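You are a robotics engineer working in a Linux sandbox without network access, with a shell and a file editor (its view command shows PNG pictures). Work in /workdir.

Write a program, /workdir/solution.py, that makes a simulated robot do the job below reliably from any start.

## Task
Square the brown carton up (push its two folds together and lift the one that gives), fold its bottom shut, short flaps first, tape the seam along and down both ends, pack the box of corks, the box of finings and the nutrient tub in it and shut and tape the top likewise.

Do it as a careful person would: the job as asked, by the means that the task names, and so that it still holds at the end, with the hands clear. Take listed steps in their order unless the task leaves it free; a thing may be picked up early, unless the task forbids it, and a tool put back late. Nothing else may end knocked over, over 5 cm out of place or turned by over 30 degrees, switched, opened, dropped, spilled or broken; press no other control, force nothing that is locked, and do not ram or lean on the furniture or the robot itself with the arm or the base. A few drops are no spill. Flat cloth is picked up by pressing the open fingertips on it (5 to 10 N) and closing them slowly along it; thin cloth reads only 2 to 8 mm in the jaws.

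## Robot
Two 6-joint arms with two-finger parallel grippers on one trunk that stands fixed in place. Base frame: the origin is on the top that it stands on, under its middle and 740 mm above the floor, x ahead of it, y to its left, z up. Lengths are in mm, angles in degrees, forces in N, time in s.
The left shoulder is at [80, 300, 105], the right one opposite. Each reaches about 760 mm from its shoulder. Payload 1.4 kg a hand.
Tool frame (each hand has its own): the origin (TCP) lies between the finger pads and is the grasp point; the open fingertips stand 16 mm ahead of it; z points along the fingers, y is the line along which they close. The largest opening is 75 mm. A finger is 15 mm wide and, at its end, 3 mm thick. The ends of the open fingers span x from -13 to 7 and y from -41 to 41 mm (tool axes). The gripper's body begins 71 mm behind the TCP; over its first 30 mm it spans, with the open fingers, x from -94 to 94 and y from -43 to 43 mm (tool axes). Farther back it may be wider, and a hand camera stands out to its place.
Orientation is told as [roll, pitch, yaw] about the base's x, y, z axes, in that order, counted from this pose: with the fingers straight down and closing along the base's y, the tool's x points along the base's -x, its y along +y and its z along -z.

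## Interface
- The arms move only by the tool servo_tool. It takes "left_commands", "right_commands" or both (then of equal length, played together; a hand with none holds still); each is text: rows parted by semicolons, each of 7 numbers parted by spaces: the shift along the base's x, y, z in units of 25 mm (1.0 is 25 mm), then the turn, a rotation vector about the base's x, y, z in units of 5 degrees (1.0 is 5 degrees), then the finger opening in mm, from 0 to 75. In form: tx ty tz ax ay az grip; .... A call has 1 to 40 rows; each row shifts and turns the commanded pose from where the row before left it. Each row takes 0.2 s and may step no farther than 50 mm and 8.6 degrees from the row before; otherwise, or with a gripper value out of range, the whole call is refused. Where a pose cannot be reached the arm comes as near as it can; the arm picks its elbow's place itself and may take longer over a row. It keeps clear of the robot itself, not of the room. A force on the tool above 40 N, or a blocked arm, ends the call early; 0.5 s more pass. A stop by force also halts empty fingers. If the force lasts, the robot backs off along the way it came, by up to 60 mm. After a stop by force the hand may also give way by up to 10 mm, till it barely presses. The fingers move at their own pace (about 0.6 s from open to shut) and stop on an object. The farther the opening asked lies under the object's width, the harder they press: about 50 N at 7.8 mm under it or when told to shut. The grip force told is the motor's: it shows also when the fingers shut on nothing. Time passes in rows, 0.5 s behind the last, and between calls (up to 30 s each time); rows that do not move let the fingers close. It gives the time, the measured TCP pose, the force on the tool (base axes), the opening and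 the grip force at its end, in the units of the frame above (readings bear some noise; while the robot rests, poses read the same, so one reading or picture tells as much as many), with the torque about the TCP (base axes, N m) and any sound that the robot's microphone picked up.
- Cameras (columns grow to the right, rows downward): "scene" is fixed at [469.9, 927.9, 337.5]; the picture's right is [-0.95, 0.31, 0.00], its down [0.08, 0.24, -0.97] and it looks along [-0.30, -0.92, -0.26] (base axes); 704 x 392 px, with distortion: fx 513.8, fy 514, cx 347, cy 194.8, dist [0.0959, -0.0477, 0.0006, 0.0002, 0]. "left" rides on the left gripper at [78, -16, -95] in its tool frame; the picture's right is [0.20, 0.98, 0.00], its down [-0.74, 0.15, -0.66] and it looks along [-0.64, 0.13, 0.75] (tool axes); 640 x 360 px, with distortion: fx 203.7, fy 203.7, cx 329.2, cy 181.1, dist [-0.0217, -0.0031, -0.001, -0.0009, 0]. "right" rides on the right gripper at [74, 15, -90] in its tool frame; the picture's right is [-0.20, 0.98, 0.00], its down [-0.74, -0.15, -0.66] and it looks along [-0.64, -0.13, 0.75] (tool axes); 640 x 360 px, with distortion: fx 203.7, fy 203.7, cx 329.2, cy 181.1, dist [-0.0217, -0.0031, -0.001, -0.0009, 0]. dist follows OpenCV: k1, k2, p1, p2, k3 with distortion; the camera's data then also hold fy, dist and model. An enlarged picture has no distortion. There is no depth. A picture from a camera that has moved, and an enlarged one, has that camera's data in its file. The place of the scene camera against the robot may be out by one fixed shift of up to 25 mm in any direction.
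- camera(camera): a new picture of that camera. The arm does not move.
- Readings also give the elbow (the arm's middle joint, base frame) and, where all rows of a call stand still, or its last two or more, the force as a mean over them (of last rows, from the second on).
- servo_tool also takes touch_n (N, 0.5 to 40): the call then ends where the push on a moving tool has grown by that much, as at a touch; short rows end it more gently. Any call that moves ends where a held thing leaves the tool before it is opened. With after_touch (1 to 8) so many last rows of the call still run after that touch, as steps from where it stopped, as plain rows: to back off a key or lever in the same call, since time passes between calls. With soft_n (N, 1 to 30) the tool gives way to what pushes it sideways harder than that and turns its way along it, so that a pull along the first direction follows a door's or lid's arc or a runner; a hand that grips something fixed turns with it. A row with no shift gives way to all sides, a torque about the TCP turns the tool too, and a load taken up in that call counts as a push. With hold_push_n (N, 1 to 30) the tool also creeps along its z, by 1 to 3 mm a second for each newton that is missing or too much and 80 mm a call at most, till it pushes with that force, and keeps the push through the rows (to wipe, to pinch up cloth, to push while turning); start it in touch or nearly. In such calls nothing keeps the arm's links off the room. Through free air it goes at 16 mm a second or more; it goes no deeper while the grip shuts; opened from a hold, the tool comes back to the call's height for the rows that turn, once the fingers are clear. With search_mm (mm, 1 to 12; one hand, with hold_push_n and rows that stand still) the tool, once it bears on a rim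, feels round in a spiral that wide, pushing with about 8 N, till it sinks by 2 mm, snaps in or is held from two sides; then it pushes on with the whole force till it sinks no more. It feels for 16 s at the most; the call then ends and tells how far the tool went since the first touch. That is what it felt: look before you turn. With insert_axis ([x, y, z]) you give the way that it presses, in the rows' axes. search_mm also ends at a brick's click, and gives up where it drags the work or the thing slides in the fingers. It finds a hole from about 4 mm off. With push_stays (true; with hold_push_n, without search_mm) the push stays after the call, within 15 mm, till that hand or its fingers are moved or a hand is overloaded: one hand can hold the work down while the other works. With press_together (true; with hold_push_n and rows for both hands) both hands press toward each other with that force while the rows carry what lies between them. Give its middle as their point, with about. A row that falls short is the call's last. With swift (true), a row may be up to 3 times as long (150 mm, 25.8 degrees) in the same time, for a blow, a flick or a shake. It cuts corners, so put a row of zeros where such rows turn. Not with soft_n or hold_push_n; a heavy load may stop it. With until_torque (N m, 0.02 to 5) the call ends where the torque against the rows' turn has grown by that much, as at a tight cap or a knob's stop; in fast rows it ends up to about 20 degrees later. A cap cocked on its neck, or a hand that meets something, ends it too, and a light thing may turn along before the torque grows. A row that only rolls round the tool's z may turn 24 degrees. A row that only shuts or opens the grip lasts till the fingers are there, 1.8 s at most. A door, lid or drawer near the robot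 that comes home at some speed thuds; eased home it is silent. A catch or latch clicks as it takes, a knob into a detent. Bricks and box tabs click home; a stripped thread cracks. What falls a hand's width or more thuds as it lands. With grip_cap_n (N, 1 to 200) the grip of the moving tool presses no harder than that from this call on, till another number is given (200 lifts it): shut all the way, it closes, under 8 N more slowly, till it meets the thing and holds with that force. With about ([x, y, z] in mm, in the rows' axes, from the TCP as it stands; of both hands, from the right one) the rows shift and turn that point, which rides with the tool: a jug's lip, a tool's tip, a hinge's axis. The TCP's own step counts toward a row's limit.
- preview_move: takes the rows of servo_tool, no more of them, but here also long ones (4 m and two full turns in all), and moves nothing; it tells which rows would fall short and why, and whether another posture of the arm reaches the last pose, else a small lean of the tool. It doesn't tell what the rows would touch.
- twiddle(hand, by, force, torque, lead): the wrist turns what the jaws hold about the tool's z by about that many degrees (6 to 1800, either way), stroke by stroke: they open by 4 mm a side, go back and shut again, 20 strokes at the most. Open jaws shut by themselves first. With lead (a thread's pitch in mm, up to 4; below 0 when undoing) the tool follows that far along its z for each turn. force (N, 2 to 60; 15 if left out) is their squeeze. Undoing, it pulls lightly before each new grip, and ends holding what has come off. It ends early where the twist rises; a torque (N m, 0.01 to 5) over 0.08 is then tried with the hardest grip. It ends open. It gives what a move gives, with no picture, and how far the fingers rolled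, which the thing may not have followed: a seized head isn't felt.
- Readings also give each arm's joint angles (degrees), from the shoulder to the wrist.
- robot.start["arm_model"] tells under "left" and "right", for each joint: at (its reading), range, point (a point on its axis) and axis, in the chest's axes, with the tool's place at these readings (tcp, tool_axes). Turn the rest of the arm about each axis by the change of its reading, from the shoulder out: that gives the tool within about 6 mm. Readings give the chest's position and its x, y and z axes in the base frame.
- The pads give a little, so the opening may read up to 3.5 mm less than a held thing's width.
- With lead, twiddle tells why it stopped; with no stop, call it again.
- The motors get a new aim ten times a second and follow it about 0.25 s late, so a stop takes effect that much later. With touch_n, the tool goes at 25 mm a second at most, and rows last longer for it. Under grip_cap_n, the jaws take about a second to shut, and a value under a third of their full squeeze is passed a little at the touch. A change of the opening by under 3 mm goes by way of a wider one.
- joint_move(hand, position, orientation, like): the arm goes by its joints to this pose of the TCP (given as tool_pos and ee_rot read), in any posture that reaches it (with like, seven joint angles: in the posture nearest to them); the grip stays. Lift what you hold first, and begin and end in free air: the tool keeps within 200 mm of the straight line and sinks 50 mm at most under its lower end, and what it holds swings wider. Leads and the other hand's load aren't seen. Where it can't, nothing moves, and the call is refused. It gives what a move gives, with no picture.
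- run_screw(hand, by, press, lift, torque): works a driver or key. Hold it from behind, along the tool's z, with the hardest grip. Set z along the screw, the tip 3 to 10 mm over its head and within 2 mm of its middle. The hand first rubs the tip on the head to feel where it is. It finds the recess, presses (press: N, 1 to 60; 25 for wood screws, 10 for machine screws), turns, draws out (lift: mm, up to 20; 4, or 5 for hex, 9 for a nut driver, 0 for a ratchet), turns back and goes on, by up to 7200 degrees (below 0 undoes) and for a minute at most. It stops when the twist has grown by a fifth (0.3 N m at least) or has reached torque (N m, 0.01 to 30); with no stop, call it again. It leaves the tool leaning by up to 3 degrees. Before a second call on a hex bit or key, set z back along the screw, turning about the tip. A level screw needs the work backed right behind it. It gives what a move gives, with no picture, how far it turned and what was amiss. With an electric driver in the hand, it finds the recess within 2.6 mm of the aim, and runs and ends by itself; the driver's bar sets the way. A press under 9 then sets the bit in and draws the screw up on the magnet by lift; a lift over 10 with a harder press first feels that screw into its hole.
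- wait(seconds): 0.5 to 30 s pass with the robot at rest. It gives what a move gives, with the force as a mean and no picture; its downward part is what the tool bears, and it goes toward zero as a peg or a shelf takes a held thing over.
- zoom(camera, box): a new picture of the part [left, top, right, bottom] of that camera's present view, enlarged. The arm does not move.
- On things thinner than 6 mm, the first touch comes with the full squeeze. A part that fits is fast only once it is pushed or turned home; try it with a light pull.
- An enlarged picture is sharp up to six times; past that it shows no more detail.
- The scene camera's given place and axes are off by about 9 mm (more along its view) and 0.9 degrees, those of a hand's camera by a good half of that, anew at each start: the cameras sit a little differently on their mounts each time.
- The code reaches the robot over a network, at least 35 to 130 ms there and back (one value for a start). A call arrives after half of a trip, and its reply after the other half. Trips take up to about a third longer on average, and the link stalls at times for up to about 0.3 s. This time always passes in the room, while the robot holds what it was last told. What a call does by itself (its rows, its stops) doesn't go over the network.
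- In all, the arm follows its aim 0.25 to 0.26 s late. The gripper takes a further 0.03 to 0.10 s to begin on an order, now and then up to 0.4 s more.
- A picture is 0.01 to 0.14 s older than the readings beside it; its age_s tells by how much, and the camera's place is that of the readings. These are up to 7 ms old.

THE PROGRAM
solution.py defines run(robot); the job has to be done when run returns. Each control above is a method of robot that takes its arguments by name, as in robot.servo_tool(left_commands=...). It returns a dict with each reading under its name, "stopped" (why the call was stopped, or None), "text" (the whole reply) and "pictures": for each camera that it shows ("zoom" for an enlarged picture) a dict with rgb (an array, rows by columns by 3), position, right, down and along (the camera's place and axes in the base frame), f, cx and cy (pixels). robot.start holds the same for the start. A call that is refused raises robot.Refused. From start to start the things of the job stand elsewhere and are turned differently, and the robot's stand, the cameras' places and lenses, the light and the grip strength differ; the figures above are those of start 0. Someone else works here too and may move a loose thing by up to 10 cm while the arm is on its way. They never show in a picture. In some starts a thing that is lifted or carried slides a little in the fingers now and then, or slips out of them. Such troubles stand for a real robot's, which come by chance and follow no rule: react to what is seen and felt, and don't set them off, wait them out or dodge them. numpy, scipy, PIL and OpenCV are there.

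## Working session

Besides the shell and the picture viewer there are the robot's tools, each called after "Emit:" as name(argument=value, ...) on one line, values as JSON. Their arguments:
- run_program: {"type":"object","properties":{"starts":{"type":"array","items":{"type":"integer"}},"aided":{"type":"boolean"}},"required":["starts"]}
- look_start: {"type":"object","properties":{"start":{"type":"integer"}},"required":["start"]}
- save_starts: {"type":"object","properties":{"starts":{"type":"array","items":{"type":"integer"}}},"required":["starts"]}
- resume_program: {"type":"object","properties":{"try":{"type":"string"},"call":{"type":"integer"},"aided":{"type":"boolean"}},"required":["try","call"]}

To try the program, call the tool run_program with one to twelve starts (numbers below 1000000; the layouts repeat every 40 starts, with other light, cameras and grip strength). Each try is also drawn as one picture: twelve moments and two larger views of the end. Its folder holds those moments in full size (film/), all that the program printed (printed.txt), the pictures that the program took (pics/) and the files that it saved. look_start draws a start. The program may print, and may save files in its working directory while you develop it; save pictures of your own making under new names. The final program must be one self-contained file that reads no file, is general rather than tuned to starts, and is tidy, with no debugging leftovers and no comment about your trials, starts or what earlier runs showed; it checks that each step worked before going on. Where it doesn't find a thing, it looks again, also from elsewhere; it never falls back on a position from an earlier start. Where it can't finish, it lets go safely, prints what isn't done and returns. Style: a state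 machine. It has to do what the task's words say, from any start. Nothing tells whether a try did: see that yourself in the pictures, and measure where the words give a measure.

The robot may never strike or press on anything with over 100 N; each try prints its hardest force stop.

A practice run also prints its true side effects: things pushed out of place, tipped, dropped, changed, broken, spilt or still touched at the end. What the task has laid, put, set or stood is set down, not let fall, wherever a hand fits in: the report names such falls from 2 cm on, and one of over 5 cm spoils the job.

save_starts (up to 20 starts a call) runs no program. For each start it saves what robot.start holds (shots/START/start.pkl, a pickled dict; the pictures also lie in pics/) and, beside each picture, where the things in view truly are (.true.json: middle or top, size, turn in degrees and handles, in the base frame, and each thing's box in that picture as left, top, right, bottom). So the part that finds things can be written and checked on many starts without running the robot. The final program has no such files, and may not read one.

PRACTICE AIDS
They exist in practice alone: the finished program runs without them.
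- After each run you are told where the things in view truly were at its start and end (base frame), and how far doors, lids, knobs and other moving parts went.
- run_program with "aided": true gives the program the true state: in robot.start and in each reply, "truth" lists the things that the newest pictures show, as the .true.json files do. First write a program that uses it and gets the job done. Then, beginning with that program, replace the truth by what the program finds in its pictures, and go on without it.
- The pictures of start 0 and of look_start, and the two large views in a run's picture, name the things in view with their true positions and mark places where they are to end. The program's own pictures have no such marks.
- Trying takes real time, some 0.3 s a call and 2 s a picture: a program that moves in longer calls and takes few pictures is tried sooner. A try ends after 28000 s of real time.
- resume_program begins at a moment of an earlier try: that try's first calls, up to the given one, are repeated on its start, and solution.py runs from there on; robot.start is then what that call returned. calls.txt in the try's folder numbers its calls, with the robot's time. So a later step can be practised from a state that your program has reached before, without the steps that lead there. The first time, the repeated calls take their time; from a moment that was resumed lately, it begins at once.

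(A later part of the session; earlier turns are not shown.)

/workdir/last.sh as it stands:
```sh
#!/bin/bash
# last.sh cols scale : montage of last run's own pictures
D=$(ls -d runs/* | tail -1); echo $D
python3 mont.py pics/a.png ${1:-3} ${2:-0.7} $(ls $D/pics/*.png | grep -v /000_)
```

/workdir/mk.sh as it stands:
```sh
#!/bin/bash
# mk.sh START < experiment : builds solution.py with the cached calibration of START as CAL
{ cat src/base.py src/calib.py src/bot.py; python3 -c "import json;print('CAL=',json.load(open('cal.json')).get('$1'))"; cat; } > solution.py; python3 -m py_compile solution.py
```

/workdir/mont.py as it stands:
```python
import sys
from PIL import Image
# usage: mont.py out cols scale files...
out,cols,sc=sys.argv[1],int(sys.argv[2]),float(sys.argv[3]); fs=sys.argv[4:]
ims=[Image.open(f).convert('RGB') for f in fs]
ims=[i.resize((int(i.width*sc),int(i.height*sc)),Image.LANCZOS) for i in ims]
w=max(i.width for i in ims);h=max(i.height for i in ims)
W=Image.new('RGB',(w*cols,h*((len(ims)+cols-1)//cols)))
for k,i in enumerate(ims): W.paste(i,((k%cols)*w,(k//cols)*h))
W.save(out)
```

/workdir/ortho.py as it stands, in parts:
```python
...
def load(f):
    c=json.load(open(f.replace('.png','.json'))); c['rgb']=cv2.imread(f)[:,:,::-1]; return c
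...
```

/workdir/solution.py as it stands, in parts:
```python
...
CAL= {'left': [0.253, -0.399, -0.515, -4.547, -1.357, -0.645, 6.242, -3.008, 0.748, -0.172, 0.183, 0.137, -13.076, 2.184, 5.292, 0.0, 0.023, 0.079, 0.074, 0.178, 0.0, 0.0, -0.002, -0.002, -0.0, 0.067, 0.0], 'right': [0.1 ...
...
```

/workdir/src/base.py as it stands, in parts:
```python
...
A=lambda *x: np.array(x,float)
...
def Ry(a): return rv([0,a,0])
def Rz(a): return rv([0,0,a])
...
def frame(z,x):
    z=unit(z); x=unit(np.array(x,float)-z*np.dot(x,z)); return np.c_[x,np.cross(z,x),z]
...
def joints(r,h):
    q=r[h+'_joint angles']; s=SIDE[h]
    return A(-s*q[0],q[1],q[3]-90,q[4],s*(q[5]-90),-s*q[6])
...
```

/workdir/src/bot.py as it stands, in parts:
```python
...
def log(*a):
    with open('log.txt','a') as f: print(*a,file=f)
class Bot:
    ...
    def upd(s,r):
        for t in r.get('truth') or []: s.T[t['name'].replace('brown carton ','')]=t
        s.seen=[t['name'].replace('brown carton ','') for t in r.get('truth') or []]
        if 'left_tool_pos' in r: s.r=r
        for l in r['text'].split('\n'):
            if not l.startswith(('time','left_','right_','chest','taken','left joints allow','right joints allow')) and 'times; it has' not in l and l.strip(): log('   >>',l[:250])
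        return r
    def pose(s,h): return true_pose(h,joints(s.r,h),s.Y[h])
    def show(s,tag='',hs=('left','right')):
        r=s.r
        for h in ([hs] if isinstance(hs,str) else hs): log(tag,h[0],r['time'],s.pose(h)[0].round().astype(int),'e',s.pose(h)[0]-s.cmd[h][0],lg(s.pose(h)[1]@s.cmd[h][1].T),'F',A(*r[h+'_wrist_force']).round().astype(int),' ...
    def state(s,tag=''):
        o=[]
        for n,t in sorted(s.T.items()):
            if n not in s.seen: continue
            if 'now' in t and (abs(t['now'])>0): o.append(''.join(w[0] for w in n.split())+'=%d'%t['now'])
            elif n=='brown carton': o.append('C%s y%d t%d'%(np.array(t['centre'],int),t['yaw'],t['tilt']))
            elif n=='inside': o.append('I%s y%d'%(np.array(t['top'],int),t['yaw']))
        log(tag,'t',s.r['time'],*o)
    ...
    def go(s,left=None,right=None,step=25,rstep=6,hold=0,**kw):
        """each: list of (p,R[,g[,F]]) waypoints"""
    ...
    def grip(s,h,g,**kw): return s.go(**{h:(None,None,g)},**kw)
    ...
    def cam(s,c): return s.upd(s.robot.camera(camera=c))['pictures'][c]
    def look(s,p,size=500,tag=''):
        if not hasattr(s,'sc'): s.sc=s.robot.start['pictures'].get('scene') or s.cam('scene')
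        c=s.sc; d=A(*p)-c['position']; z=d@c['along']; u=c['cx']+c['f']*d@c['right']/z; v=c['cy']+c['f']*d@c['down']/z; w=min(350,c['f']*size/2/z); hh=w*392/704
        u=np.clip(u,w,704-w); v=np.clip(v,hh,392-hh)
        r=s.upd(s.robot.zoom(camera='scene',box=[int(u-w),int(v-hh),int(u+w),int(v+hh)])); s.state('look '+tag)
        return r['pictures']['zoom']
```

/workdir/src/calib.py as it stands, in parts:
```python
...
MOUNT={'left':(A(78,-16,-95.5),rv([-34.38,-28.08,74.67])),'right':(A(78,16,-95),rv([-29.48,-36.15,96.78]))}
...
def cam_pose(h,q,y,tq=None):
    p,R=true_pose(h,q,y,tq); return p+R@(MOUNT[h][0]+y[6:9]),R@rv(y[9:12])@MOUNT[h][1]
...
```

View /workdir/start0/pics/000_scene.png

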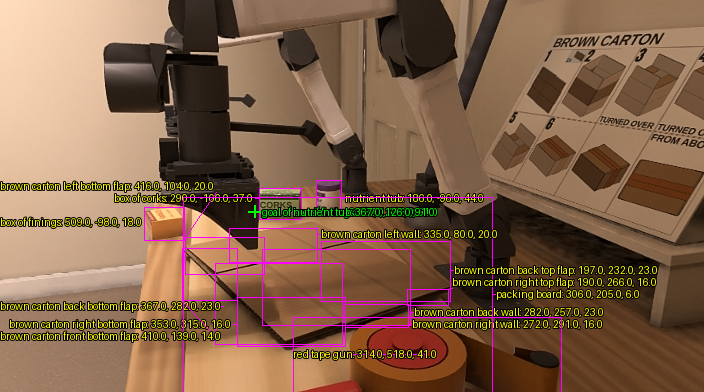

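```bash
cd /workdir && ls runs; ls runs/014_start11; cat runs/014_start11/calls.txt | cut -c1-150; cat runs/014_start11/log.txt | cut -c1-200; cat shots/11/pics/*scene*.true.json 2>/dev/null | head -c 3000; ls shots/11 shots/11/*
```

```text
002_start1
004_start2
005_start2
006_start6
007_start28
008_start11
009_start11
009_start2
009_start3
010_start2
011_start2
011_start3
012_start2
013_start2
014_start11
calls.txt
film
film.png
log.txt
pics
printed.txt
solution.py
1 2.9 s servo_tool
2 4.7 s servo_tool
3 7.3 s servo_tool
4 11.9 s servo_tool
5 13.0 s servo_tool
6 14.6 s servo_tool
7 16.8 s servo_tool
8 18.6 s servo_tool
9 22.0 s servo_tool
10 26.4 s servo_tool
11 27.8 s servo_tool
12 29.2 s servo_tool
13 31.3 s servo_tool
14 33.1 s servo_tool
15 35.7 s servo_tool
16 40.2 s servo_tool
17 41.2 s servo_tool
18 42.6 s servo_tool
19 44.0 s servo_tool
20 45.5 s joint_move
21 46.9 s joint_move
22 48.9 s servo_tool
23 49.9 s servo_tool
24 51.0 s servo_tool
25 52.0 s servo_tool
26 53.0 s servo_tool
27 54.1 s servo_tool
28 55.1 s servo_tool
29 56.1 s servo_tool
30 56.2 s zoom
31 58.9 s servo_tool
32 60.8 s servo_tool
33 62.7 s servo_tool
34 64.5 s servo_tool
35 66.0 s servo_tool
36 67.2 s servo_tool
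37 67.3 s zoom
38 71.2 s servo_tool
39 71.3 s zoom
nutrient tub r 7.3 [ 420 -180   48] e [-1.1  0.8 -4.1] [-0.1  0.3 -0.3] F [-1  0  2] w 47.9
box of finings r 22.0 [ 322 -229   46] e [ 0.   0.4 -2.3] [-0.1  0.1 -0.5] F [0 0 3] w 35.7
box of corks r 35.7 [ 232 -214   43] e [-0.   0.9 -2. ] [-0.1 -0.1 -0.3] F [1 1 3] w 46.7
down l 48.9 [348 248  30] e [-4.   0.4 -0.8] [0.2 0.8 0.3] F [0 0 5] w 0.0
down r 48.9 [ 343 -153   23] e [-3.   0.2 -2.1] [0.  0.7 0.1] F [ 1 -2  2] w 0.0
lift l 49.9 [349 240  30] e [-3.1 -0.3 -0.2] [ 0.   0.6 -0.2] F [-4  5  0] w 0.0
lift r 49.9 [ 344 -144   24] e [-2.2  3.7 -0.8] [0.4 0.4 0.4] F [ 0 -4  2] w 0.0
2.0
lift l 51.0 [349 238  30] e [-2.6 -1.9 -0.1] [-0.2  0.8 -0.1] F [-3  9  0] w 0.0
lift r 51.0 [ 343 -143   24] e [-2.8  4.6 -0.6] [0.6 0.6 0.4] F [ 1 -7  2] w 0.0
2.0
lift l 52.0 [349 238  30] e [-2.8 -2.1 -0.6] [-0.3  0.9 -0.1] F [-4 15  0] w 0.0
lift r 52.0 [ 343 -142   24] e [-2.8  5.4 -0.4] [0.7 0.6 0.5] F [  1 -12   3] w 0.0
2.0
lift l 53.0 [348 237  30] e [-3.5 -3.1 -0.6] [-0.5  1.1 -0.2] F [-4 18  0] w 0.0
lift r 53.0 [ 343 -141   25] e [-2.8  6.3  0. ] [0.9 0.6 0.5] F [  1 -16   4] w 0.0
2.0
lift l 54.1 [350 236  34] e [-1.6 -4.2  0. ] [-0.7  0.9 -0.2] F [ 0 22 -2] w 0.0
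lift r 54.1 [ 343 -141   25] e [-2.8  7.1  0.3] [1.  0.6 0.5] F [  0 -19   4] w 0.0
3.6
lift l 55.1 [350 234  43] e [-2.2 -6.1  5. ] [-1.1  0.5 -0.4] F [ 0 26  0] w 0.0
lift r 55.1 [ 343 -140   25] e [-3.1  8.1  0.4] [1.2 0.6 0.5] F [  2 -24   2] w 0.0
7.2
lift l 56.1 [349 232  50] e [-2.4 -8.3  8.6] [-1.4  0.1 -0.8] F [-1 32  2] w 0.0
lift r 56.1 [ 343 -139   25] e [-3.2  9.   0.9] [1.4 0.6 0.6] F [ -2 -27   1] w 0.0
9.7
look  t 56.1 bw=170 C[348 -24  14] y89 t0 I[393 -25  91] y89 lw=9 rw=9
arc50 l 58.9 [350 198 125] e [-0.7  8.8 -1.6] [1.4 0.3 0.5] F [-2  4 -1] w 0.0
 t 58.9 bw=141 C[349 -31  16] y89 t1 fbf=0 I[394 -33  93] y89 lw=38 rw=38
IK! left -7.988462197160317 [350.4 144.4 152.4] [ -27.8   17.9  -12.8   96.    15.  -116.9]
arc70 l 60.8 [378 148 159] e [27.4  3.2  6.6] [ 0.2 -6.9  0.6] F [-2  6  2] w 0.0
 t 60.8 bw=116 C[361 -33  14] y83 t0 fbf=0 I[405 -38  91] y83 lw=63 rw=63
IK! left -14.640447641002666 [349.6  93.1 161.5] [ -35.    25.3  -25.3  102.6   14.  -124.2]
arc90 l 62.7 [396  66 165] e [ 46.  -27.4   3.3] [ -6.1 -10.4  -6.6] F [-2  4 -1] w 0.0
 t 62.7 bw=83 C[372 -33  16] y78 t1 fbf=0 I[416 -43  92] y78 lw=96 rw=96
IK! left -18.546398505110062 [348.9  41.8 152.4] [ -41.1   34.1  -36.8  106.5   13.  -130.4]
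arc110 l 64.5 [398   6 158] e [ 49.5 -35.4   5.6] [ -7.5 -11.2 -12.5] F [-3  6 -1] w 0.0
 t 64.5 bbf=-1 bw=55 C[352 -24  19] y88 t3 fbf=0 I[395 -23  97] y88 lbf=5 lw=125 rw=125
IK! left -19.36668382993429 [348.4   7.1 134.4] [ -44.7   40.7  -43.6  107.4   12.4 -134. ]
arc125 l 66.0 [397  -9 145] e [ 49.  -15.7  10.2] [ -5.1 -10.3 -14.6] F [-2 13  3] w 0.0
 t 66.0 bbf=-2 bw=45 C[350 -19  22] y88 t5 fbf=0 I[395 -15  99] y88 lbf=6 lw=135 rw=135
IK! left -19.056129886506426 [348.4   0.4 128.8] [ -45.3   42.   -44.4  107.1   12.3 -134.6]
arc135 l 67.2 [398 -12 144] e [49.6  1.4 26.5] [ -2.8 -10.9 -15.7] F [-1 15  9] w 0.0
 t 67.2 bbf=-2 bw=45 C[350 -21  23] y88 t5 fbf=0 I[395 -16  99] y88 lbf=6 lw=135 rw=135
look  t 67.2 bbf=-2 bw=45 C[350 -21  23] y88 t5 fbf=0 ftf=1 I[395 -16  99] y88 lbf=6 lw=135 rw=135
IK! left -15.354071108559339 [348.3  -2.2 127.4] [ -44.5   38.4  -38.   101.4    9.7 -133.4]
look  t 71.2 bbf=-1 bw=116 C[315 -24  14] y97 t0 fbf=0 I[359 -19  91] y97 lbf=1 lw=63 rw=63
{"time_s": 0.0, "things": [{"name": "brown carton", "centre": [348.0, -25.0, 14.0], "size": [220.0, 101.0, 4.0], "yaw": 89.0, "tilt": 0, "foot_top_z": [12.0, 16.0]}, {"name": "box of corks", "centre": [232.0, -215.0, 37.0], "size": [92.0, 48.0, 50.0], "yaw": -86.0, "tilt": 0, "foot_top_z": [12.0, 62.0], "box": [304, 193, 330, 216]}, {"name": "brown carton inside", "top": [392.0, -26.0, 91.0], "size": [208.0, 138.0], "yaw": 89.0}, {"name": "box of finings", "centre": [322.0, -229.0, 40.0], "size": [75.0, 36.0, 55.0], "yaw": 103.0, "tilt": 0, "foot_top_z": [12.0, 67.0], "box": [282, 196, 305, 219]}, {"name": "nutrient tub", "centre": [421.0, -181.0, 44.0], "size": [50.0, 50.0, 64.0], "yaw": -148.0, "tilt": 0, "foot_top_z": [12.0, 76.0], "box": [267, 205, 283, 229]}, {"name": "red tape gun", "centre":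 [329.0, 363.0, 41.0], "size": [307.0, 125.0, 58.0], "yaw": -176.0, "tilt": 0, "foot_top_z": [12.0, 70.0], "handles": [[421.0, 387.0, 41.0]], "box": [369, 250, 465, 303]}, {"name": "brown carton right bottom flap", "centre": [435.0, 159.0, 16.0], "handles": [[464.0, 134.0, 16.0]], "moves": "turns", "axis": [-0.01, -1.0, -0.03], "pivot": [397.0, 159.0, 16.0], "now": -0.0, "shut_open": [90.0, 0.0], "box": [305, 258, 357, 278]}, {"name": "brown carton right wall", "centre": [350.0, 160.0, 16.0], "moves": "turns", "axis": [1.0, -0.01, 0.0], "pivot": [349.0, 85.0, 16.0], "now": 2.0, "shut_open": [90.0, 0.0], "box": [357, 260, 385, 270]}, {"name": "brown carton back wall", "centre": [350.0, 125.0, 23.0], "moves": "turns", "axis": [1.0, -0.01, 0.0], "pivot": [351.0, 235.0, 21.0], "now": 178.0, "shut_open": [90.0, 0.0], "box": [312, 233, 386, 270]}, {"name": "brown carton back bottom flap", "centre": [438.0, 124.0, 23.0], "handles": [[469.0, 159.0, 23.0]], "moves": "turns", "axis": [0.01, 1.0, 0.0], "pivot": [400.0, 124.0, 23.0], "now": 0.0, "shut_open": [90.0, 0.0], "box": [292, 241, 355, 277]}, {"name": "brown carton back top flap", "centre": [261.0, 126.0, 23.0], "handles": [[231.0, 126.0, 23.0]], "moves": "turns", "axis": [-0.01, -1.0, 0.0], "pivot": [299.0, 125.0, 23.0], "now": 0.0, "shut_open": [90.0, 0.0], "box": [341, 231, 405, 258]}, {"name": "brown carton left bottom flap", "centre": [432.0, -61.0, 20.0], "handles": [[462.0, -38.0, 21.0]], "moves": "turns", "axis": [0.01, 1.0, 0.03], "pivot": [394.0, -61.0, 20.0], "now": 0.0, "shut_open": [90.0, 0.0], "box": [269, 227, 313, 247]}, {"name": "brown carton left wall", "centre": [347.0, -60.0, 20.0], "moves": "turns", "axis": [1.0, -0.01, 0.0], "pivot": [348.0, 15.0, 21.0], "now": 2.0, "shut_open": [90.0, 0.0], "box": [289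, 220, 339, 241]}, {"name": "packing board", "centre": [329.0, 50.0, 6.0], "size": [860.0, 330.0, 12.0], "yaw": 89.0, "tilt": 0, "foot_top_z": [0.0, 12.0], "box": [230, 196, 487, 331]}, {"name": "brown carton left top flap", "centre": [262.0, -59.0, 20.0], "handles": [[232.0, -59.0, 20.0]], "moves": "turns", "axis": [-0.01, -1.0, -0.03], "pivot": [300.0, -60.0, 20.0], "now": 0.0, "shut_oshots/11/start.pkl

shots/11:
pics
start.pkl

shots/11/pics:
000_left.json
000_left.png
000_left.true.json
000_right.json
000_right.png
000_right.true.json
000_scene.json
000_scene.png
000_scene.true.json
```

```bash
cd /workdir && ls -t pics | head -40; ls runs/002_start1/pics runs/004_start2/pics runs/005_start2/pics runs/006_start6/pics runs/007_start28/pics runs/008_start11/pics | grep -v json | tr '\n' ' '
```

```text
a.png
mask.png
b3.png
b2.png
b1.png
b0.png
b.png
m1.png
m0.png
runs/002_start1/pics: 000_left.png 000_right.png 000_scene.png  runs/004_start2/pics: 000_left.png 000_right.png 000_scene.png 001_zoom.png 002_zoom.png 003_zoom.png 004_zoom.png  runs/005_start2/pics: 000_left.png 000_right.png 000_scene.png 017_left.png 018_zoom.png 020_left.png 021_zoom.png  runs/006_start6/pics: 000_left.png 000_right.png 000_scene.png 001_zoom.png 002_zoom.png 003_zoom.png 005_left.png 007_left.png 008_zoom.png  runs/007_start28/pics: 000_left.png 000_right.png 000_scene.png 003_zoom.png 006_zoom.png 010_zoom.png 013_zoom.png  runs/008_start11/pics: 000_left.png 000_right.png 000_scene.png 006_zoom.png 015_zoom.png 020_zoom.png 025_zoom.png 031_zoom.png 033_zoom.png 036_zoom.png 
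```

```bash
cd /workdir && python3 mont.py pics/a.png 3 0.8 runs/004_start2/pics/00[1-4]_zoom.png runs/005_start2/pics/0{17_left,18_zoom,20_left,21_zoom}.png runs/006_start6/pics/00{1_zoom,2_zoom,3_zoom,5_left,7_left,8_zoom}.png
```

```text
(no output)
```

View /workdir/pics/a.png

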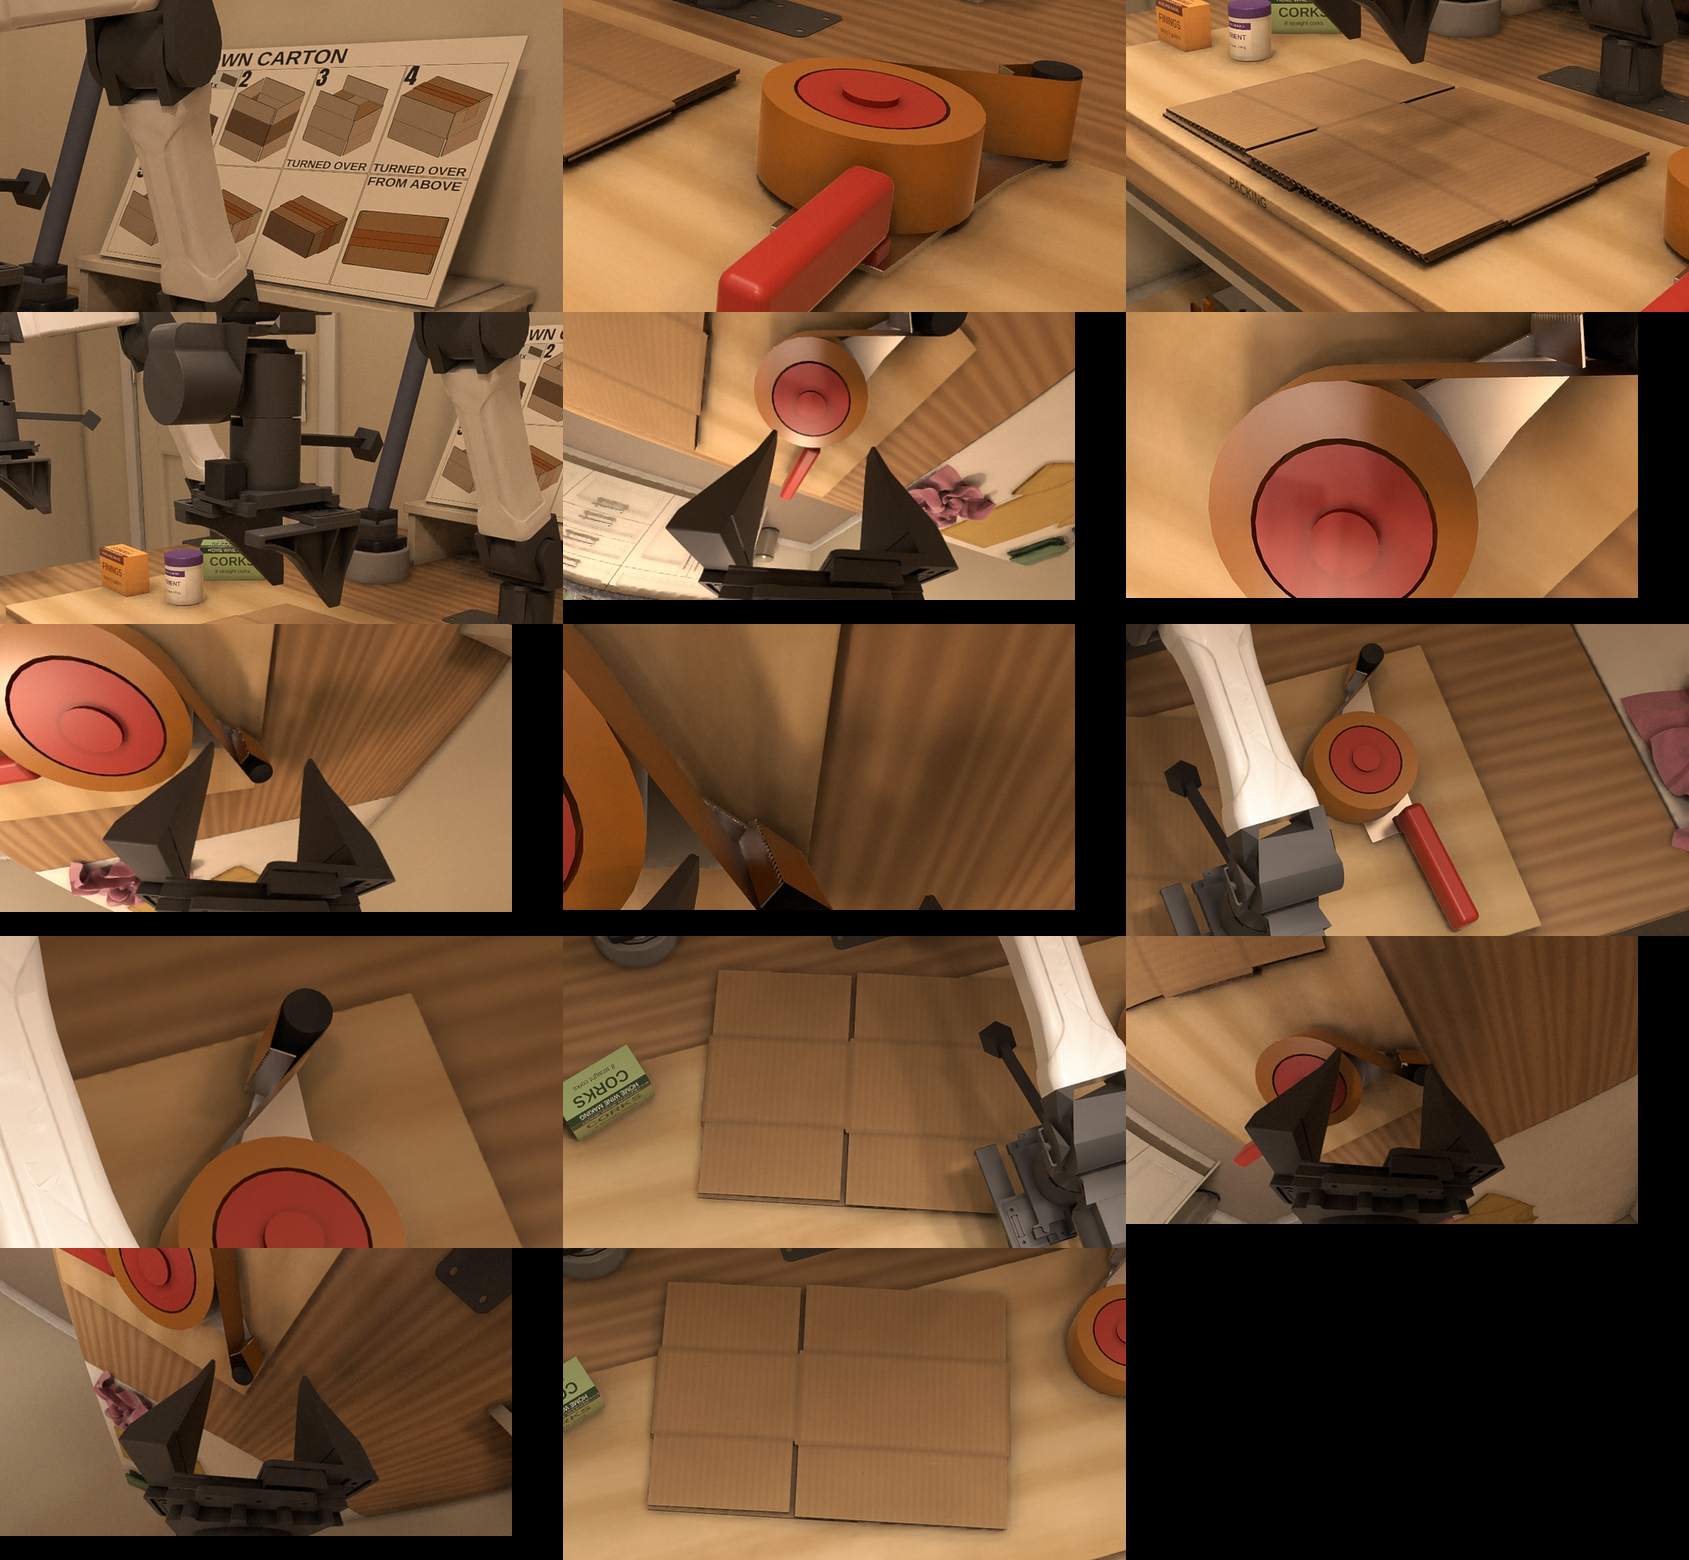

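```bash
cd /workdir && ./mk.sh 11 <<'E'
def run(robot):
    b=Bot(robot,CAL); t=b.T['red tape gun']; G=Rz(t['yaw']); c=A(*t['centre'])
    p=c+G@A(-42,-17,-7); R=G@frame((0,0,-1),(1,0,0))
    b.go(left=[(p+A(0,0,80),R,60),(p,R)],step=15); b.show('at','left'); b.grip('left',0); b.show('grip','left')
    b.go(left=(p+A(0,0,100),R),step=15,hold=2); b.show('up','left'); b.look(p+A(0,0,80),450); log(b.T['red tape gun'])
    b.go(left=(p+A(0,0,80),R),step=5,hold=2); b.show('down','left')
    b.load['left']=(.35,A(50,0,0)); RO=A(185,37,-7); b.point['left']=RO
    def gun(P,ph,F=None):
        R=Ry(-ph)@frame((0,-1,0),(0,0,-1)); return (A(*P)-R@RO,R,None,F)
    b.go(left=(A(380,250,250),frame((1,-.5,-1),(0,0,-1))))
    b.go(left=gun((250,70,80),-30),hold=2); b.show('over','left'); b.look((320,70,100),500); log(b.T['red tape gun'])
    for z,f in ((45,0),(36,0),(36,4),(36,8)):
        b.go(left=gun((250,70,z),-30,A(0,0,-f)),step=8,hold=2); b.show('press','left')
    b.look((320,70,60),400)
    for x in (265,280,310,340,370):
        b.go(left=gun((x,70,36),-30,A(0,0,-8)),step=8,hold=2); b.show('drag','left'); b.state()
    b.look((320,70,60),400); log(b.seen)
    for P,ph in (((385,70,50),-30),((385,70,60),-10),((385,70,70),10),((385,70,80),30),((385,70,120),30)):
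        b.go(left=gun(P,ph),step=8,hold=2); b.show('cut','left'); b.look((340,70,70),400)
    log(b.seen)
E
```

```text
(no output)
```

Emit:
run_program(starts=[11], aided=true)

```text
start 11: the program ran to its end; ended at 43 s after 29 calls; force stops 0; side effects: parcel gun is still touched; picture: runs/015_start11/film.png
truly, at the start (base frame, mm): brown carton middle [348.0, -25.0, 14.0], turned 89.0 degrees; box of corks middle [232.0, -215.0, 37.0], turned -86.0 degrees; brown carton inside top [392.0, -26.0, 91.0], turned 89.0 degrees; box of finings middle [322.0, -229.0, 40.0], turned 103.0 degrees; nutrient tub middle [421.0, -181.0, 44.0], turned -148.0 degrees; red tape gun middle [329.0, 363.0, 41.0], turned -176.0 degrees; brown carton right bottom flap middle [435.0, 159.0, 16.0], turned to -0.0 degrees (shut 90.0, open 0.0); brown carton right wall middle [350.0, 160.0, 16.0], turned to 2.0 degrees (shut 90.0, open 0.0); brown carton back wall middle [350.0, 125.0, 23.0], turned to 178.0 degrees (shut 90.0, open 0.0); brown carton back bottom flap middle [438.0, 124.0, 23.0], turned to 0.0 degrees (shut 90.0, open 0.0); brown carton back top flap middle [261.0, 126.0, 23.0], turned to 0.0 degrees (shut 90.0, open 0.0); brown carton left bottom flap middle [432.0, -61.0, 20.0], turned to 0.0 degrees (shut 90.0, open 0.0); brown carton left wall middle [347.0, -60.0, 20.0], turned to 2.0 degrees (shut 90.0, open 0.0); packing board middle [329.0, 50.0, 6.0], turned 89.0 degrees; brown carton left top flap middle [262.0, -59.0, 20.0], turned to 0.0 degrees (shut 90.0, open 0.0); brown carton front bottom flap middle [436.0, -26.0, 14.0], turned to 0.0 degrees (shut 90.0, open 0.0)
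truly, at the end (base frame, mm): brown carton middle [348.0, -25.0, 14.0], turned 89.0 degrees; box of corks middle [232.0, -215.0, 37.0], turned -86.0 degrees; brown carton inside top [392.0, -26.0, 91.0], turned 89.0 degrees; box of finings middle [322.0, -229.0, 40.0], turned 103.0 degrees; nutrient tub middle [421.0, -181.0, 44.0], turned -148.0 degrees; red tape gun middle [261.0, 71.0, 220.0], turned 0.0 degrees; brown carton back top flap middle [261.0, 126.0, 23.0], turned to 0.5 degrees (shut 90.0, open 0.0); brown carton left bottom flap middle [432.0, -61.0, 20.0], turned to 0.0 degrees (shut 90.0, open 0.0); brown carton back wall middle [350.0, 125.0, 23.0], turned to 178.0 degrees (shut 90.0, open 0.0); brown carton left wall middle [347.0, -60.0, 20.0], turned to 2.0 degrees (shut 90.0, open 0.0); brown carton right top flap middle [265.0, 161.0, 16.0], turned to -0.1 degrees (shut 90.0, open 0.0); packing board middle [329.0, 50.0, 6.0], turned 89.0 degrees; brown carton left top flap middle [262.0, -59.0, 20.0], turned to 0.0 degrees (shut 90.0, open 0.0); brown carton right wall middle [350.0, 160.0, 16.0], turned to 2.0 degrees (shut 90.0, open 0.0); brown carton front bottom flap middle [436.0, -26.0, 14.0], turned to 0.0 degrees (shut 90.0, open 0.0); brown carton back bottom flap middle [439.0, 124.0, 23.0], turned to 0.0 degrees (shut 90.0, open 0.0)
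truly, parts that move: brown carton right bottom flap turns from 90 (shut) to 0 (open) degrees: -0 at the start, -0 to -0 on the way, -0 at the end; brown carton right wall turns from 90 (shut) to 0 (open) degrees: 2 at the start, 2 to 2 on the way, 2 at the end; brown carton back wall turns from 90 (shut) to 0 (open) degrees: 178 at the start, 178 to 178 on the way, 178 at the end; brown carton back bottom flap turns from 90 (shut) to 0 (open) degrees: 0 at the start, 0 to 0 on the way, 0 at the end; brown carton back top flap turns from 90 (shut) to 0 (open) degrees: 0 at the start, 0 to 0.5 on the way, 0.5 at the end; brown carton left bottom flap turns from 90 (shut) to 0 (open) degrees: 0 at the start, 0 to 0 on the way, 0 at the end; brown carton left wall turns from 90 (shut) to 0 (open) degrees: 2 at the start, 2 to 2 on the way, 2 at the end; brown carton left top flap turns from 90 (shut) to 0 (open) degrees: 0 at the start, 0 to 0 on the way, 0 at the end
```

```bash
cd /workdir && D=$(./last.sh 3 0.8); cut -c1-260 $D/log.txt
```

```text
at l 3.2 [367 383  32] e [-3.   0.3 -2. ] [-0.2  1.1 -0.2] F [0 0 3] w 60.0
grip l 4.4 [367 384  32] e [-2.7  1.2 -1.7] [-0.   1.1 -0. ] F [1 0 4] w 22.0
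up l 6.9 [378 387 126] e [ 8.1  3.8 -7.7] [ 0.4 -0.9 -0.1] F [-1  0 -6] w 22.0
look  t 6.9 bw=178 C[348 -25  14] y89 t0 I[392 -26  91] y89 lw=2 rw=2
{'name': 'red tape gun', 'centre': [340.0, 367.0, 133.0], 'size': [307.0, 125.0, 58.0], 'yaw': -176.0, 'tilt': 2, 'foot_top_z': [97.0, 169.0], 'handles': [[432.0, 391.0, 137.0]]}
down l 8.9 [378 387 106] e [ 8.6  4.  -7.7] [ 0.5 -1.1 -0.2] F [ 4  1 -2] w 22.0
over l 14.9 [311  62 254] e [ 0.1 -0.8 -4.7] [ 0.1  0.6 -0.1] F [ 1  1 -2] w 22.0
look  t 14.9 bw=178 C[348 -25  14] y89 t0 I[392 -26  91] y89 lw=2 rw=2
{'name': 'red tape gun', 'centre': [275.0, 71.0, 231.0], 'size': [307.0, 125.0, 58.0], 'yaw': -178.0, 'tilt': 91, 'foot_top_z': [67.0, 396.0], 'handles': [[337.0, 73.0, 304.0]]}
press l 17.1 [309  62 222] e [-1.4 -0.6 -1.8] [-0.1  0.2 -0.5] F [-1  0 -2] w 22.0
press l 18.5 [309  62 213] e [-1.6 -0.6 -1.6] [-0.1  0.2 -0.6] F [ 0  1 -3] w 22.0
press l 19.9 [310  62 209] e [-0.5 -0.6 -6.2] [ 0.1 -0.5 -0.6] F [ 0  0 -2] w 22.0
press l 21.3 [311  62 208] e [ 0.1 -0.7 -7.2] [ 0.2 -0.6 -0.5] F [1 0 2] w 22.0
look  t 21.3 btf=0 bw=178 C[348 -25  14] y89 t0 I[392 -26  91] y89 lw=2 rtf=0 rw=2
drag l 22.9 [324  62 208] e [-1.2 -0.8 -7.1] [ 0.2 -0.2 -0.3] F [-4  0 -1] w 22.0
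 t 22.9 btf=0 bw=178 C[348 -25  14] y89 t0 I[392 -26  91] y89 lw=2 rtf=0 rw=2
drag l 24.3 [340  62 207] e [-0.6 -0.6 -7.4] [ 0.3 -0.  -0.2] F [-4  0  1] w 22.0
 t 24.3 btf=0 bw=178 C[348 -25  14] y89 t0 I[392 -26  91] y89 lw=2 rtf=0 rw=2
drag l 26.1 [369  62 206] e [-1.3 -1.2 -8.5] [ 0.4  1.  -0.3] F [-5 -1  0] w 22.0
 t 26.1 btf=0 bw=178 C[348 -25  14] y89 t0 I[392 -26  91] y89 lw=2 rtf=0 rw=2
drag l 27.9 [399  62 205] e [ -1.1  -0.8 -10.1] [ 0.5  1.6 -0.3] F [-4  0  1] w 22.0
 t 27.9 btf=0 bw=178 C[348 -25  14] y89 t0 I[392 -26  91] y89 lw=2 rtf=0 rw=2
drag l 29.8 [430  63 205] e [ -0.3  -0.3 -10.1] [ 0.5  1.6 -0.2] F [-5  0  2] w 22.0
 t 29.8 btf=0 bw=178 C[348 -25  14] y89 t0 I[392 -26  91] y89 lw=2 rtf=0 rw=2
look  t 29.8 btf=0 bw=178 C[348 -25  14] y89 t0 I[392 -26  91] y89 lw=2 rtf=0 rw=2
['brown carton', 'box of corks', 'inside', 'box of finings', 'nutrient tub', 'red tape gun', 'back bottom flap', 'back wall', 'front bottom flap', 'right bottom flap', 'packing board', 'left bottom flap', 'right wall', 'left wall', 'back top flap', 'right top 
cut l 31.5 [445  63 226] e [ 0.  -0.2 -2.4] [ 0.1  1.2 -0.3] F [-4  0 -5] w 22.0
look  t 31.5 btf=0 bw=178 C[348 -25  14] y89 t0 I[392 -26  91] y89 lw=2 rw=2
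cut l 34.5 [380  63 249] e [-0.4  0.1  0.2] [-0.  -0.2 -0. ] F [ 2 -1 -4] w 22.0
look  t 34.5 btf=0 bw=178 C[348 -25  14] y89 t0 I[392 -26  91] y89 lw=2 rtf=0 rw=2
cut l 37.5 [316  63 244] e [ 0.  -0.3 -2.2] [0.3 0.6 0. ] F [ 3  0 -3] w 22.0
look  t 37.5 btf=0 bw=178 C[348 -25  14] y89 t0 I[392 -26  91] y89 lw=2 rtf=0 rw=2
cut l 40.3 [261  62 224] e [ 0.9 -0.9  2.3] [-0.2 -0.7 -0.1] F [ 2 -1 -3] w 22.0
look  t 40.3 btf=0 bw=178 C[348 -25  14] y89 t0 I[392 -26  91] y89 lw=2 rtf=0 rw=2
cut l 42.4 [261  62 261] e [ 0.7 -0.6 -1.1] [0.4 0.6 0. ] F [-1  1 -6] w 22.0
look  t 42.4 btf=0 bw=178 C[348 -25  14] y89 t0 I[392 -26  91] y89 lw=2 rtf=0 rw=2
['brown carton', 'box of corks', 'inside', 'box of finings', 'nutrient tub', 'red tape gun', 'back top flap', 'left bottom flap', 'back wall', 'left wall', 'right top flap', 'packing board', 'left top flap', 'right wall', 'front bottom flap', 'back bottom flap
```

View /workdir/pics/a.png

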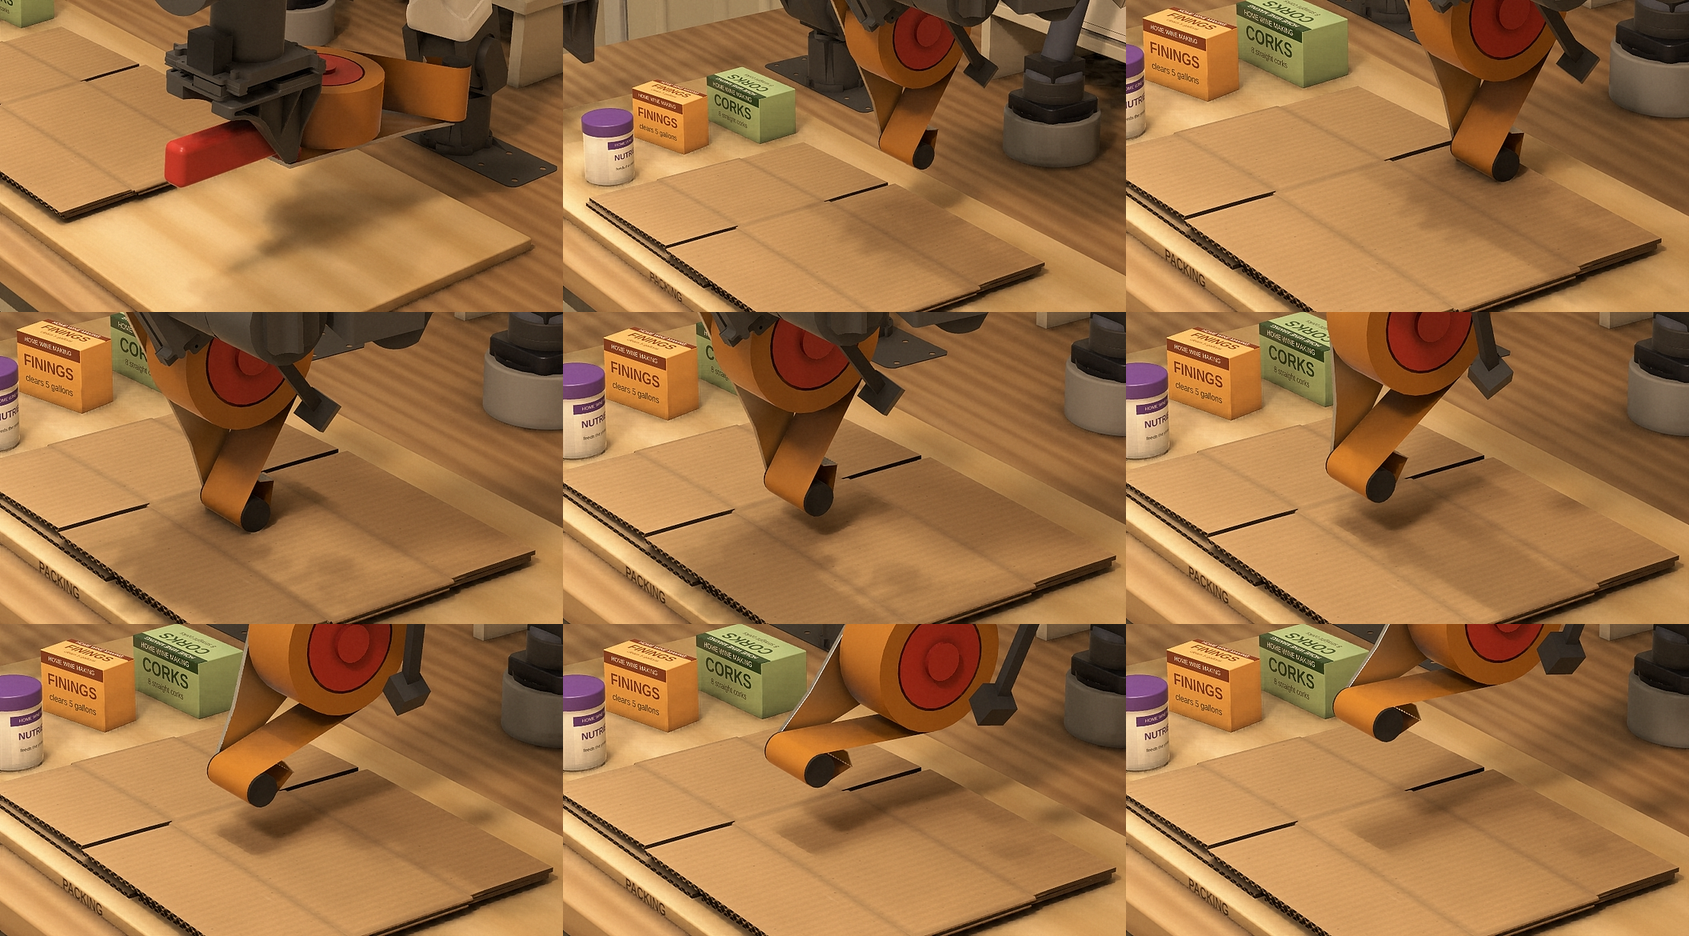

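```bash
cd /workdir && head -12 runs/015_start11/calls.txt; ./mk.sh 11 <<'E'
def run(robot):
    b=Bot(robot,CAL)
    b.load['left']=(.4,A(50,0,0)); RO=A(185,37,-7); b.point['left']=RO
    def gun(P,ph,F=None):
        R=Ry(-ph)@frame((0,-1,0),(0,0,-1)); return (A(*P)-R@RO,R,None,F)
    sc=b.cam('scene'); b.sc=sc; P=A(330,60,130); R=frame(P-sc['position'],(0,0,-1)); log(sc['position'])
    R=frame((0,-1,0),(1,0,-1))
    Rr=frame((0,1,0),(0,0,-1)); Rc=Rr@MOUNT['right'][1]; 
    Rr=frame((0,1,-.85),(0,0,-1)); P=A(400,0,200)
    b.go(left=(P-R@RO,R),right=(P+A(0,-170,0)-Rr@MOUNT['right'][0],Rr),hold=2); b.show('view')
    c=b.cam('right'); z=b.upd(robot.zoom(camera='right',box=[200,90,520,270]))['pictures']['zoom']
    pickle.dump((c,z,cam_pose('right',joints(b.r,'right'),b.Y['right']),b.pose('left'),b.T),open('gun.pkl','wb'))
    b.go(right=(A(400,-260,140),frame((0,1,-1),(0,0,-1))))
    for y,ph in ((-50,-50),(0,0),(70,25)):
        b.go(left=gun((320,y,80),ph))
        for z,f in ((40,0),(30,5),(30,12),(30,20)):
            b.go(left=gun((320,y,z),ph,A(0,0,-f)),step=8,hold=3); b.show('press','left')
        log(b.T['red tape gun'])
        for x in (350,390):
            b.go(left=gun((x,y,30),ph,A(0,0,-15)),step=8,hold=2); b.show('drag','left')
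        b.look((350,y,60),300)
        b.go(left=gun((400,y,60),ph),step=8,hold=2); b.show('up','left');b.look((350,y,60),300)
E
```

```text
1 3.2 s servo_tool
2 4.4 s servo_tool
3 6.9 s servo_tool
4 7.0 s zoom
5 8.9 s servo_tool
6 11.5 s servo_tool
7 14.9 s servo_tool
8 15.0 s zoom
9 17.1 s servo_tool
10 18.5 s servo_tool
11 19.9 s servo_tool
12 21.3 s servo_tool
```

Emit:
resume_program(try="015_start11", call=7, aided=true)

```text
start 11: the program ran to its end; ended at 73 s after 35 calls; force stops 0; side effects: parcel gun is still touched; picture: runs/016_start11/film.png
truly, at the start (base frame, mm): brown carton middle [348.0, -25.0, 14.0], turned 89.0 degrees; box of corks middle [232.0, -215.0, 37.0], turned -86.0 degrees; brown carton inside top [392.0, -26.0, 91.0], turned 89.0 degrees; box of finings middle [322.0, -229.0, 40.0], turned 103.0 degrees; nutrient tub middle [421.0, -181.0, 44.0], turned -148.0 degrees; red tape gun middle [329.0, 363.0, 41.0], turned -176.0 degrees; brown carton right bottom flap middle [435.0, 159.0, 16.0], turned to -0.0 degrees (shut 90.0, open 0.0); brown carton right wall middle [350.0, 160.0, 16.0], turned to 2.0 degrees (shut 90.0, open 0.0); brown carton back wall middle [350.0, 125.0, 23.0], turned to 178.0 degrees (shut 90.0, open 0.0); brown carton back bottom flap middle [438.0, 124.0, 23.0], turned to 0.0 degrees (shut 90.0, open 0.0); brown carton back top flap middle [261.0, 126.0, 23.0], turned to 0.0 degrees (shut 90.0, open 0.0); brown carton left bottom flap middle [432.0, -61.0, 20.0], turned to 0.0 degrees (shut 90.0, open 0.0); brown carton left wall middle [347.0, -60.0, 20.0], turned to 2.0 degrees (shut 90.0, open 0.0); packing board middle [329.0, 50.0, 6.0], turned 89.0 degrees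; brown carton left top flap middle [262.0, -59.0, 20.0], turned to 0.0 degrees (shut 90.0, open 0.0); brown carton front bottom flap middle [436.0, -26.0, 14.0], turned to 0.0 degrees (shut 90.0, open 0.0)
truly, at the end (base frame, mm): brown carton middle [348.0, -25.0, 14.0], turned 89.0 degrees; box of corks middle [232.0, -215.0, 37.0], turned -86.0 degrees; brown carton inside top [393.0, -26.0, 91.0], turned 89.0 degrees; box of finings middle [322.0, -229.0, 40.0], turned 103.0 degrees; nutrient tub middle [421.0, -181.0, 44.0], turned -148.0 degrees; red tape gun middle [284.0, 74.0, 165.0], turned 6.0 degrees; brown carton back top flap middle [261.0, 126.0, 23.0], turned to 0.0 degrees (shut 90.0, open 0.0); brown carton back wall middle [350.0, 125.0, 23.0], turned to 178.0 degrees (shut 90.0, open 0.0); packing board middle [329.0, 50.0, 6.0], turned 89.0 degrees; brown carton front top flap middle [259.0, -24.0, 14.0], turned to 0.1 degrees (shut 90.0, open 0.0); brown carton right top flap middle [266.0, 161.0, 16.0], turned to 0.0 degrees (shut 90.0, open 0.0); brown carton right wall middle [351.0, 160.0, 16.0], turned to 2.0 degrees (shut 90.0, open 0.0); brown carton left top flap middle [263.0, -59.0, 20.0], turned to 0.0 degrees (shut 90.0, open 0.0); brown carton left wall middle [348.0, -60.0, 20.0], turned to 2.0 degrees (shut 90.0, open 0.0); brown carton left bottom flap middle [432.0, -61.0, 20.0], turned to 0.0 degrees (shut 90.0, open 0.0); brown carton back bottom flap middle [439.0, 124.0, 23.0], turned to 0.0 degrees (shut 90.0, open 0.0)
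truly, parts that move: brown carton right bottom flap turns from 90 (shut) to 0 (open) degrees: -0 at the start, -0 to -0 on the way, 0 at the end; brown carton right wall turns from 90 (shut) to 0 (open) degrees: 2 at the start, 2 to 2 on the way, 2 at the end; brown carton back wall turns from 90 (shut) to 0 (open) degrees: 178 at the start, 178 to 178 on the way, 178 at the end; brown carton back bottom flap turns from 90 (shut) to 0 (open) degrees: 0 at the start, 0 to 0 on the way, 0 at the end; brown carton back top flap turns from 90 (shut) to 0 (open) degrees: 0 at the start, 0 to 0 on the way, 0 at the end; brown carton left bottom flap turns from 90 (shut) to 0 (open) degrees: 0 at the start, 0 to 0 on the way, 0 at the end; brown carton left wall turns from 90 (shut) to 0 (open) degrees: 2 at the start, 2 to 2 on the way, 2 at the end; brown carton left top flap turns from 90 (shut) to 0 (open) degrees: 0 at the start, 0 to 0 on the way, 0 at the end
```

```bash
cd /workdir && D=$(./last.sh 3 0.8); cut -c1-260 $D/log.txt
```

```text
[1169.6 1216.9  681.5]
view l 19.7 [240  -7 303] e [-3.4  0.2 -1.6] [ 1.9  0.7 -0.4] F [ 2 -1 -3] w 22.0
view r 19.7 [416 -46 197] e [-0.2  1.  -1. ] [-0.1 -0.2  0.2] F [-4 -1 -2] w 74.9
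press l 28.5 [433 -56 194] e [-4.6  0.5  6.4] [-0.8  0.1 -1.4] F [ 1 -1 -2] w 22.0
press l 30.2 [435 -57 176] e [-3.3  0.1 -1.5] [-0.7 -0.8 -1.5] F [-1 -1  0] w 22.0
press l 32.0 [435 -58 175] e [-3.4 -0.5 -2.7] [-0.6 -1.  -1.4] F [0 0 6] w 22.0
press l 33.8 [437 -57 172] e [-0.9  0.  -5.3] [-0.7 -2.5 -0.6] F [ 0 -1 13] w 22.4
{'name': 'red tape gun', 'centre': [395.0, -49.0, 165.0], 'size': [307.0, 125.0, 58.0], 'yaw': -179.0, 'tilt': 90, 'foot_top_z': [17.0, 312.0], 'handles': [[477.0, -48.0, 213.0]]}
drag l 35.7 [465 -59 168] e [-2.9 -2.4 -8.9] [-0.  -0.9 -0.7] F [-5  1  7] w 22.4
drag l 37.7 [503 -61 166] e [ -4.6  -4.  -11. ] [ 0.2 -0.4 -1.1] F [-6  1  6] w 22.4
look  t 37.7 bw=178 ftf=0 I[392 -26  90] y89 lw=2 rw=2
up l 40.0 [517 -58 199] e [-0.4 -1.  -8. ] [-0.1  1.1 -1.2] F [-2  0 -5] w 22.0
look  t 40.0 bw=178 fbf=0 ftf=0 I[392 -26  91] y89 lw=2 rw=2
press l 45.1 [280 -10 231] e [-2.5 -2.7  6.3] [ 0.1 -0.5 -1.4] F [ 0  0 -2] w 22.0
press l 46.8 [278  -8 213] e [-5.3 -0.6 -1.7] [ 1.4  1.  -1.1] F [0 0 1] w 22.0
press l 48.6 [278  -7 211] e [-5.1 -0.5 -4.4] [ 1.6  1.2 -1. ] F [ 1 -1  8] w 22.0
press l 50.4 [277  -7 203] e [ -5.7   0.1 -11.7] [ 2.   1.8 -0.9] F [ 0 -1 14] w 22.0
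{'name': 'red tape gun', 'centre': [256.0, 3.0, 177.0], 'size': [307.0, 125.0, 58.0], 'yaw': 65.0, 'tilt': 89, 'foot_top_z': [23.0, 332.0], 'handles': [[272.0, 1.0, 271.0]]}
drag l 52.2 [303  -8 209] e [-9.6 -1.3 -5.6] [ 1.6  2.5 -2. ] F [-3  0  9] w 22.0
drag l 54.3 [343  -9 210] e [-10.5  -1.6  -5.2] [ 1.4  2.6 -2. ] F [-2 -1 10] w 22.0
look  t 54.3 bw=178 fbf=0 ftf=0 I[393 -26  90] y89 lw=2 rw=2
up l 56.4 [359  -7 260] e [-4.1 -0.4 14.9] [-0.  -1.5 -1.5] F [-1 -1 -6] w 22.0
look  t 56.4 bw=178 fbf=0 ftf=0 I[393 -26  91] y89 lw=2 rw=2
press l 60.8 [205  62 200] e [-3.7 -0.9  8. ] [ 0.7 -0.5 -0.9] F [ 0  1 -3] w 22.0
press l 62.4 [204  63 181] e [-4.  -0.2 -1.2] [ 1.6  0.8 -0.9] F [1 0 2] w 22.0
press l 64.3 [206  63 175] e [-2.7 -0.2 -6.9] [ 2.2  1.7 -0.6] F [1 0 7] w 22.0
   >> stops so far: 1
   >> stopped in row 6 (left hand): the arm was blocked; the commanded pose is now the measured one
press l 66.6 [203  65 172] e [0. 0. 0.] [0. 0. 0.] F [-3  1  0] w 22.0
{'name': 'red tape gun', 'centre': [200.0, 73.0, 140.0], 'size': [307.0, 125.0, 58.0], 'yaw': 2.0, 'tilt': 89, 'foot_top_z': [-26.0, 305.0], 'handles': [[173.0, 71.0, 231.0]]}
   >> stops so far: 1
drag l 68.7 [243  61 173] e [ 5.  -2.4 -9.2] [ 1.5  2.7 -0.1] F [-2  0 12] w 22.0
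   >> stops so far: 1
drag l 70.7 [282  60 175] e [ 3.8 -3.  -7.5] [ 1.1  3.3 -0.5] F [-3 -2 13] w 22.0
look  t 70.7 bw=178 fbf=0 ftf=0 I[393 -26  90] y89 lw=2 rw=2
   >> stops so far: 1
up l 73.0 [290  64 206] e [ 1.3  1.3 -6.4] [1.1 3.7 0.5] F [ 0 -1 -6] w 22.0
look  t 73.0 bw=178 ftf=0 I[393 -26  91] y89 lw=2 rw=2
```

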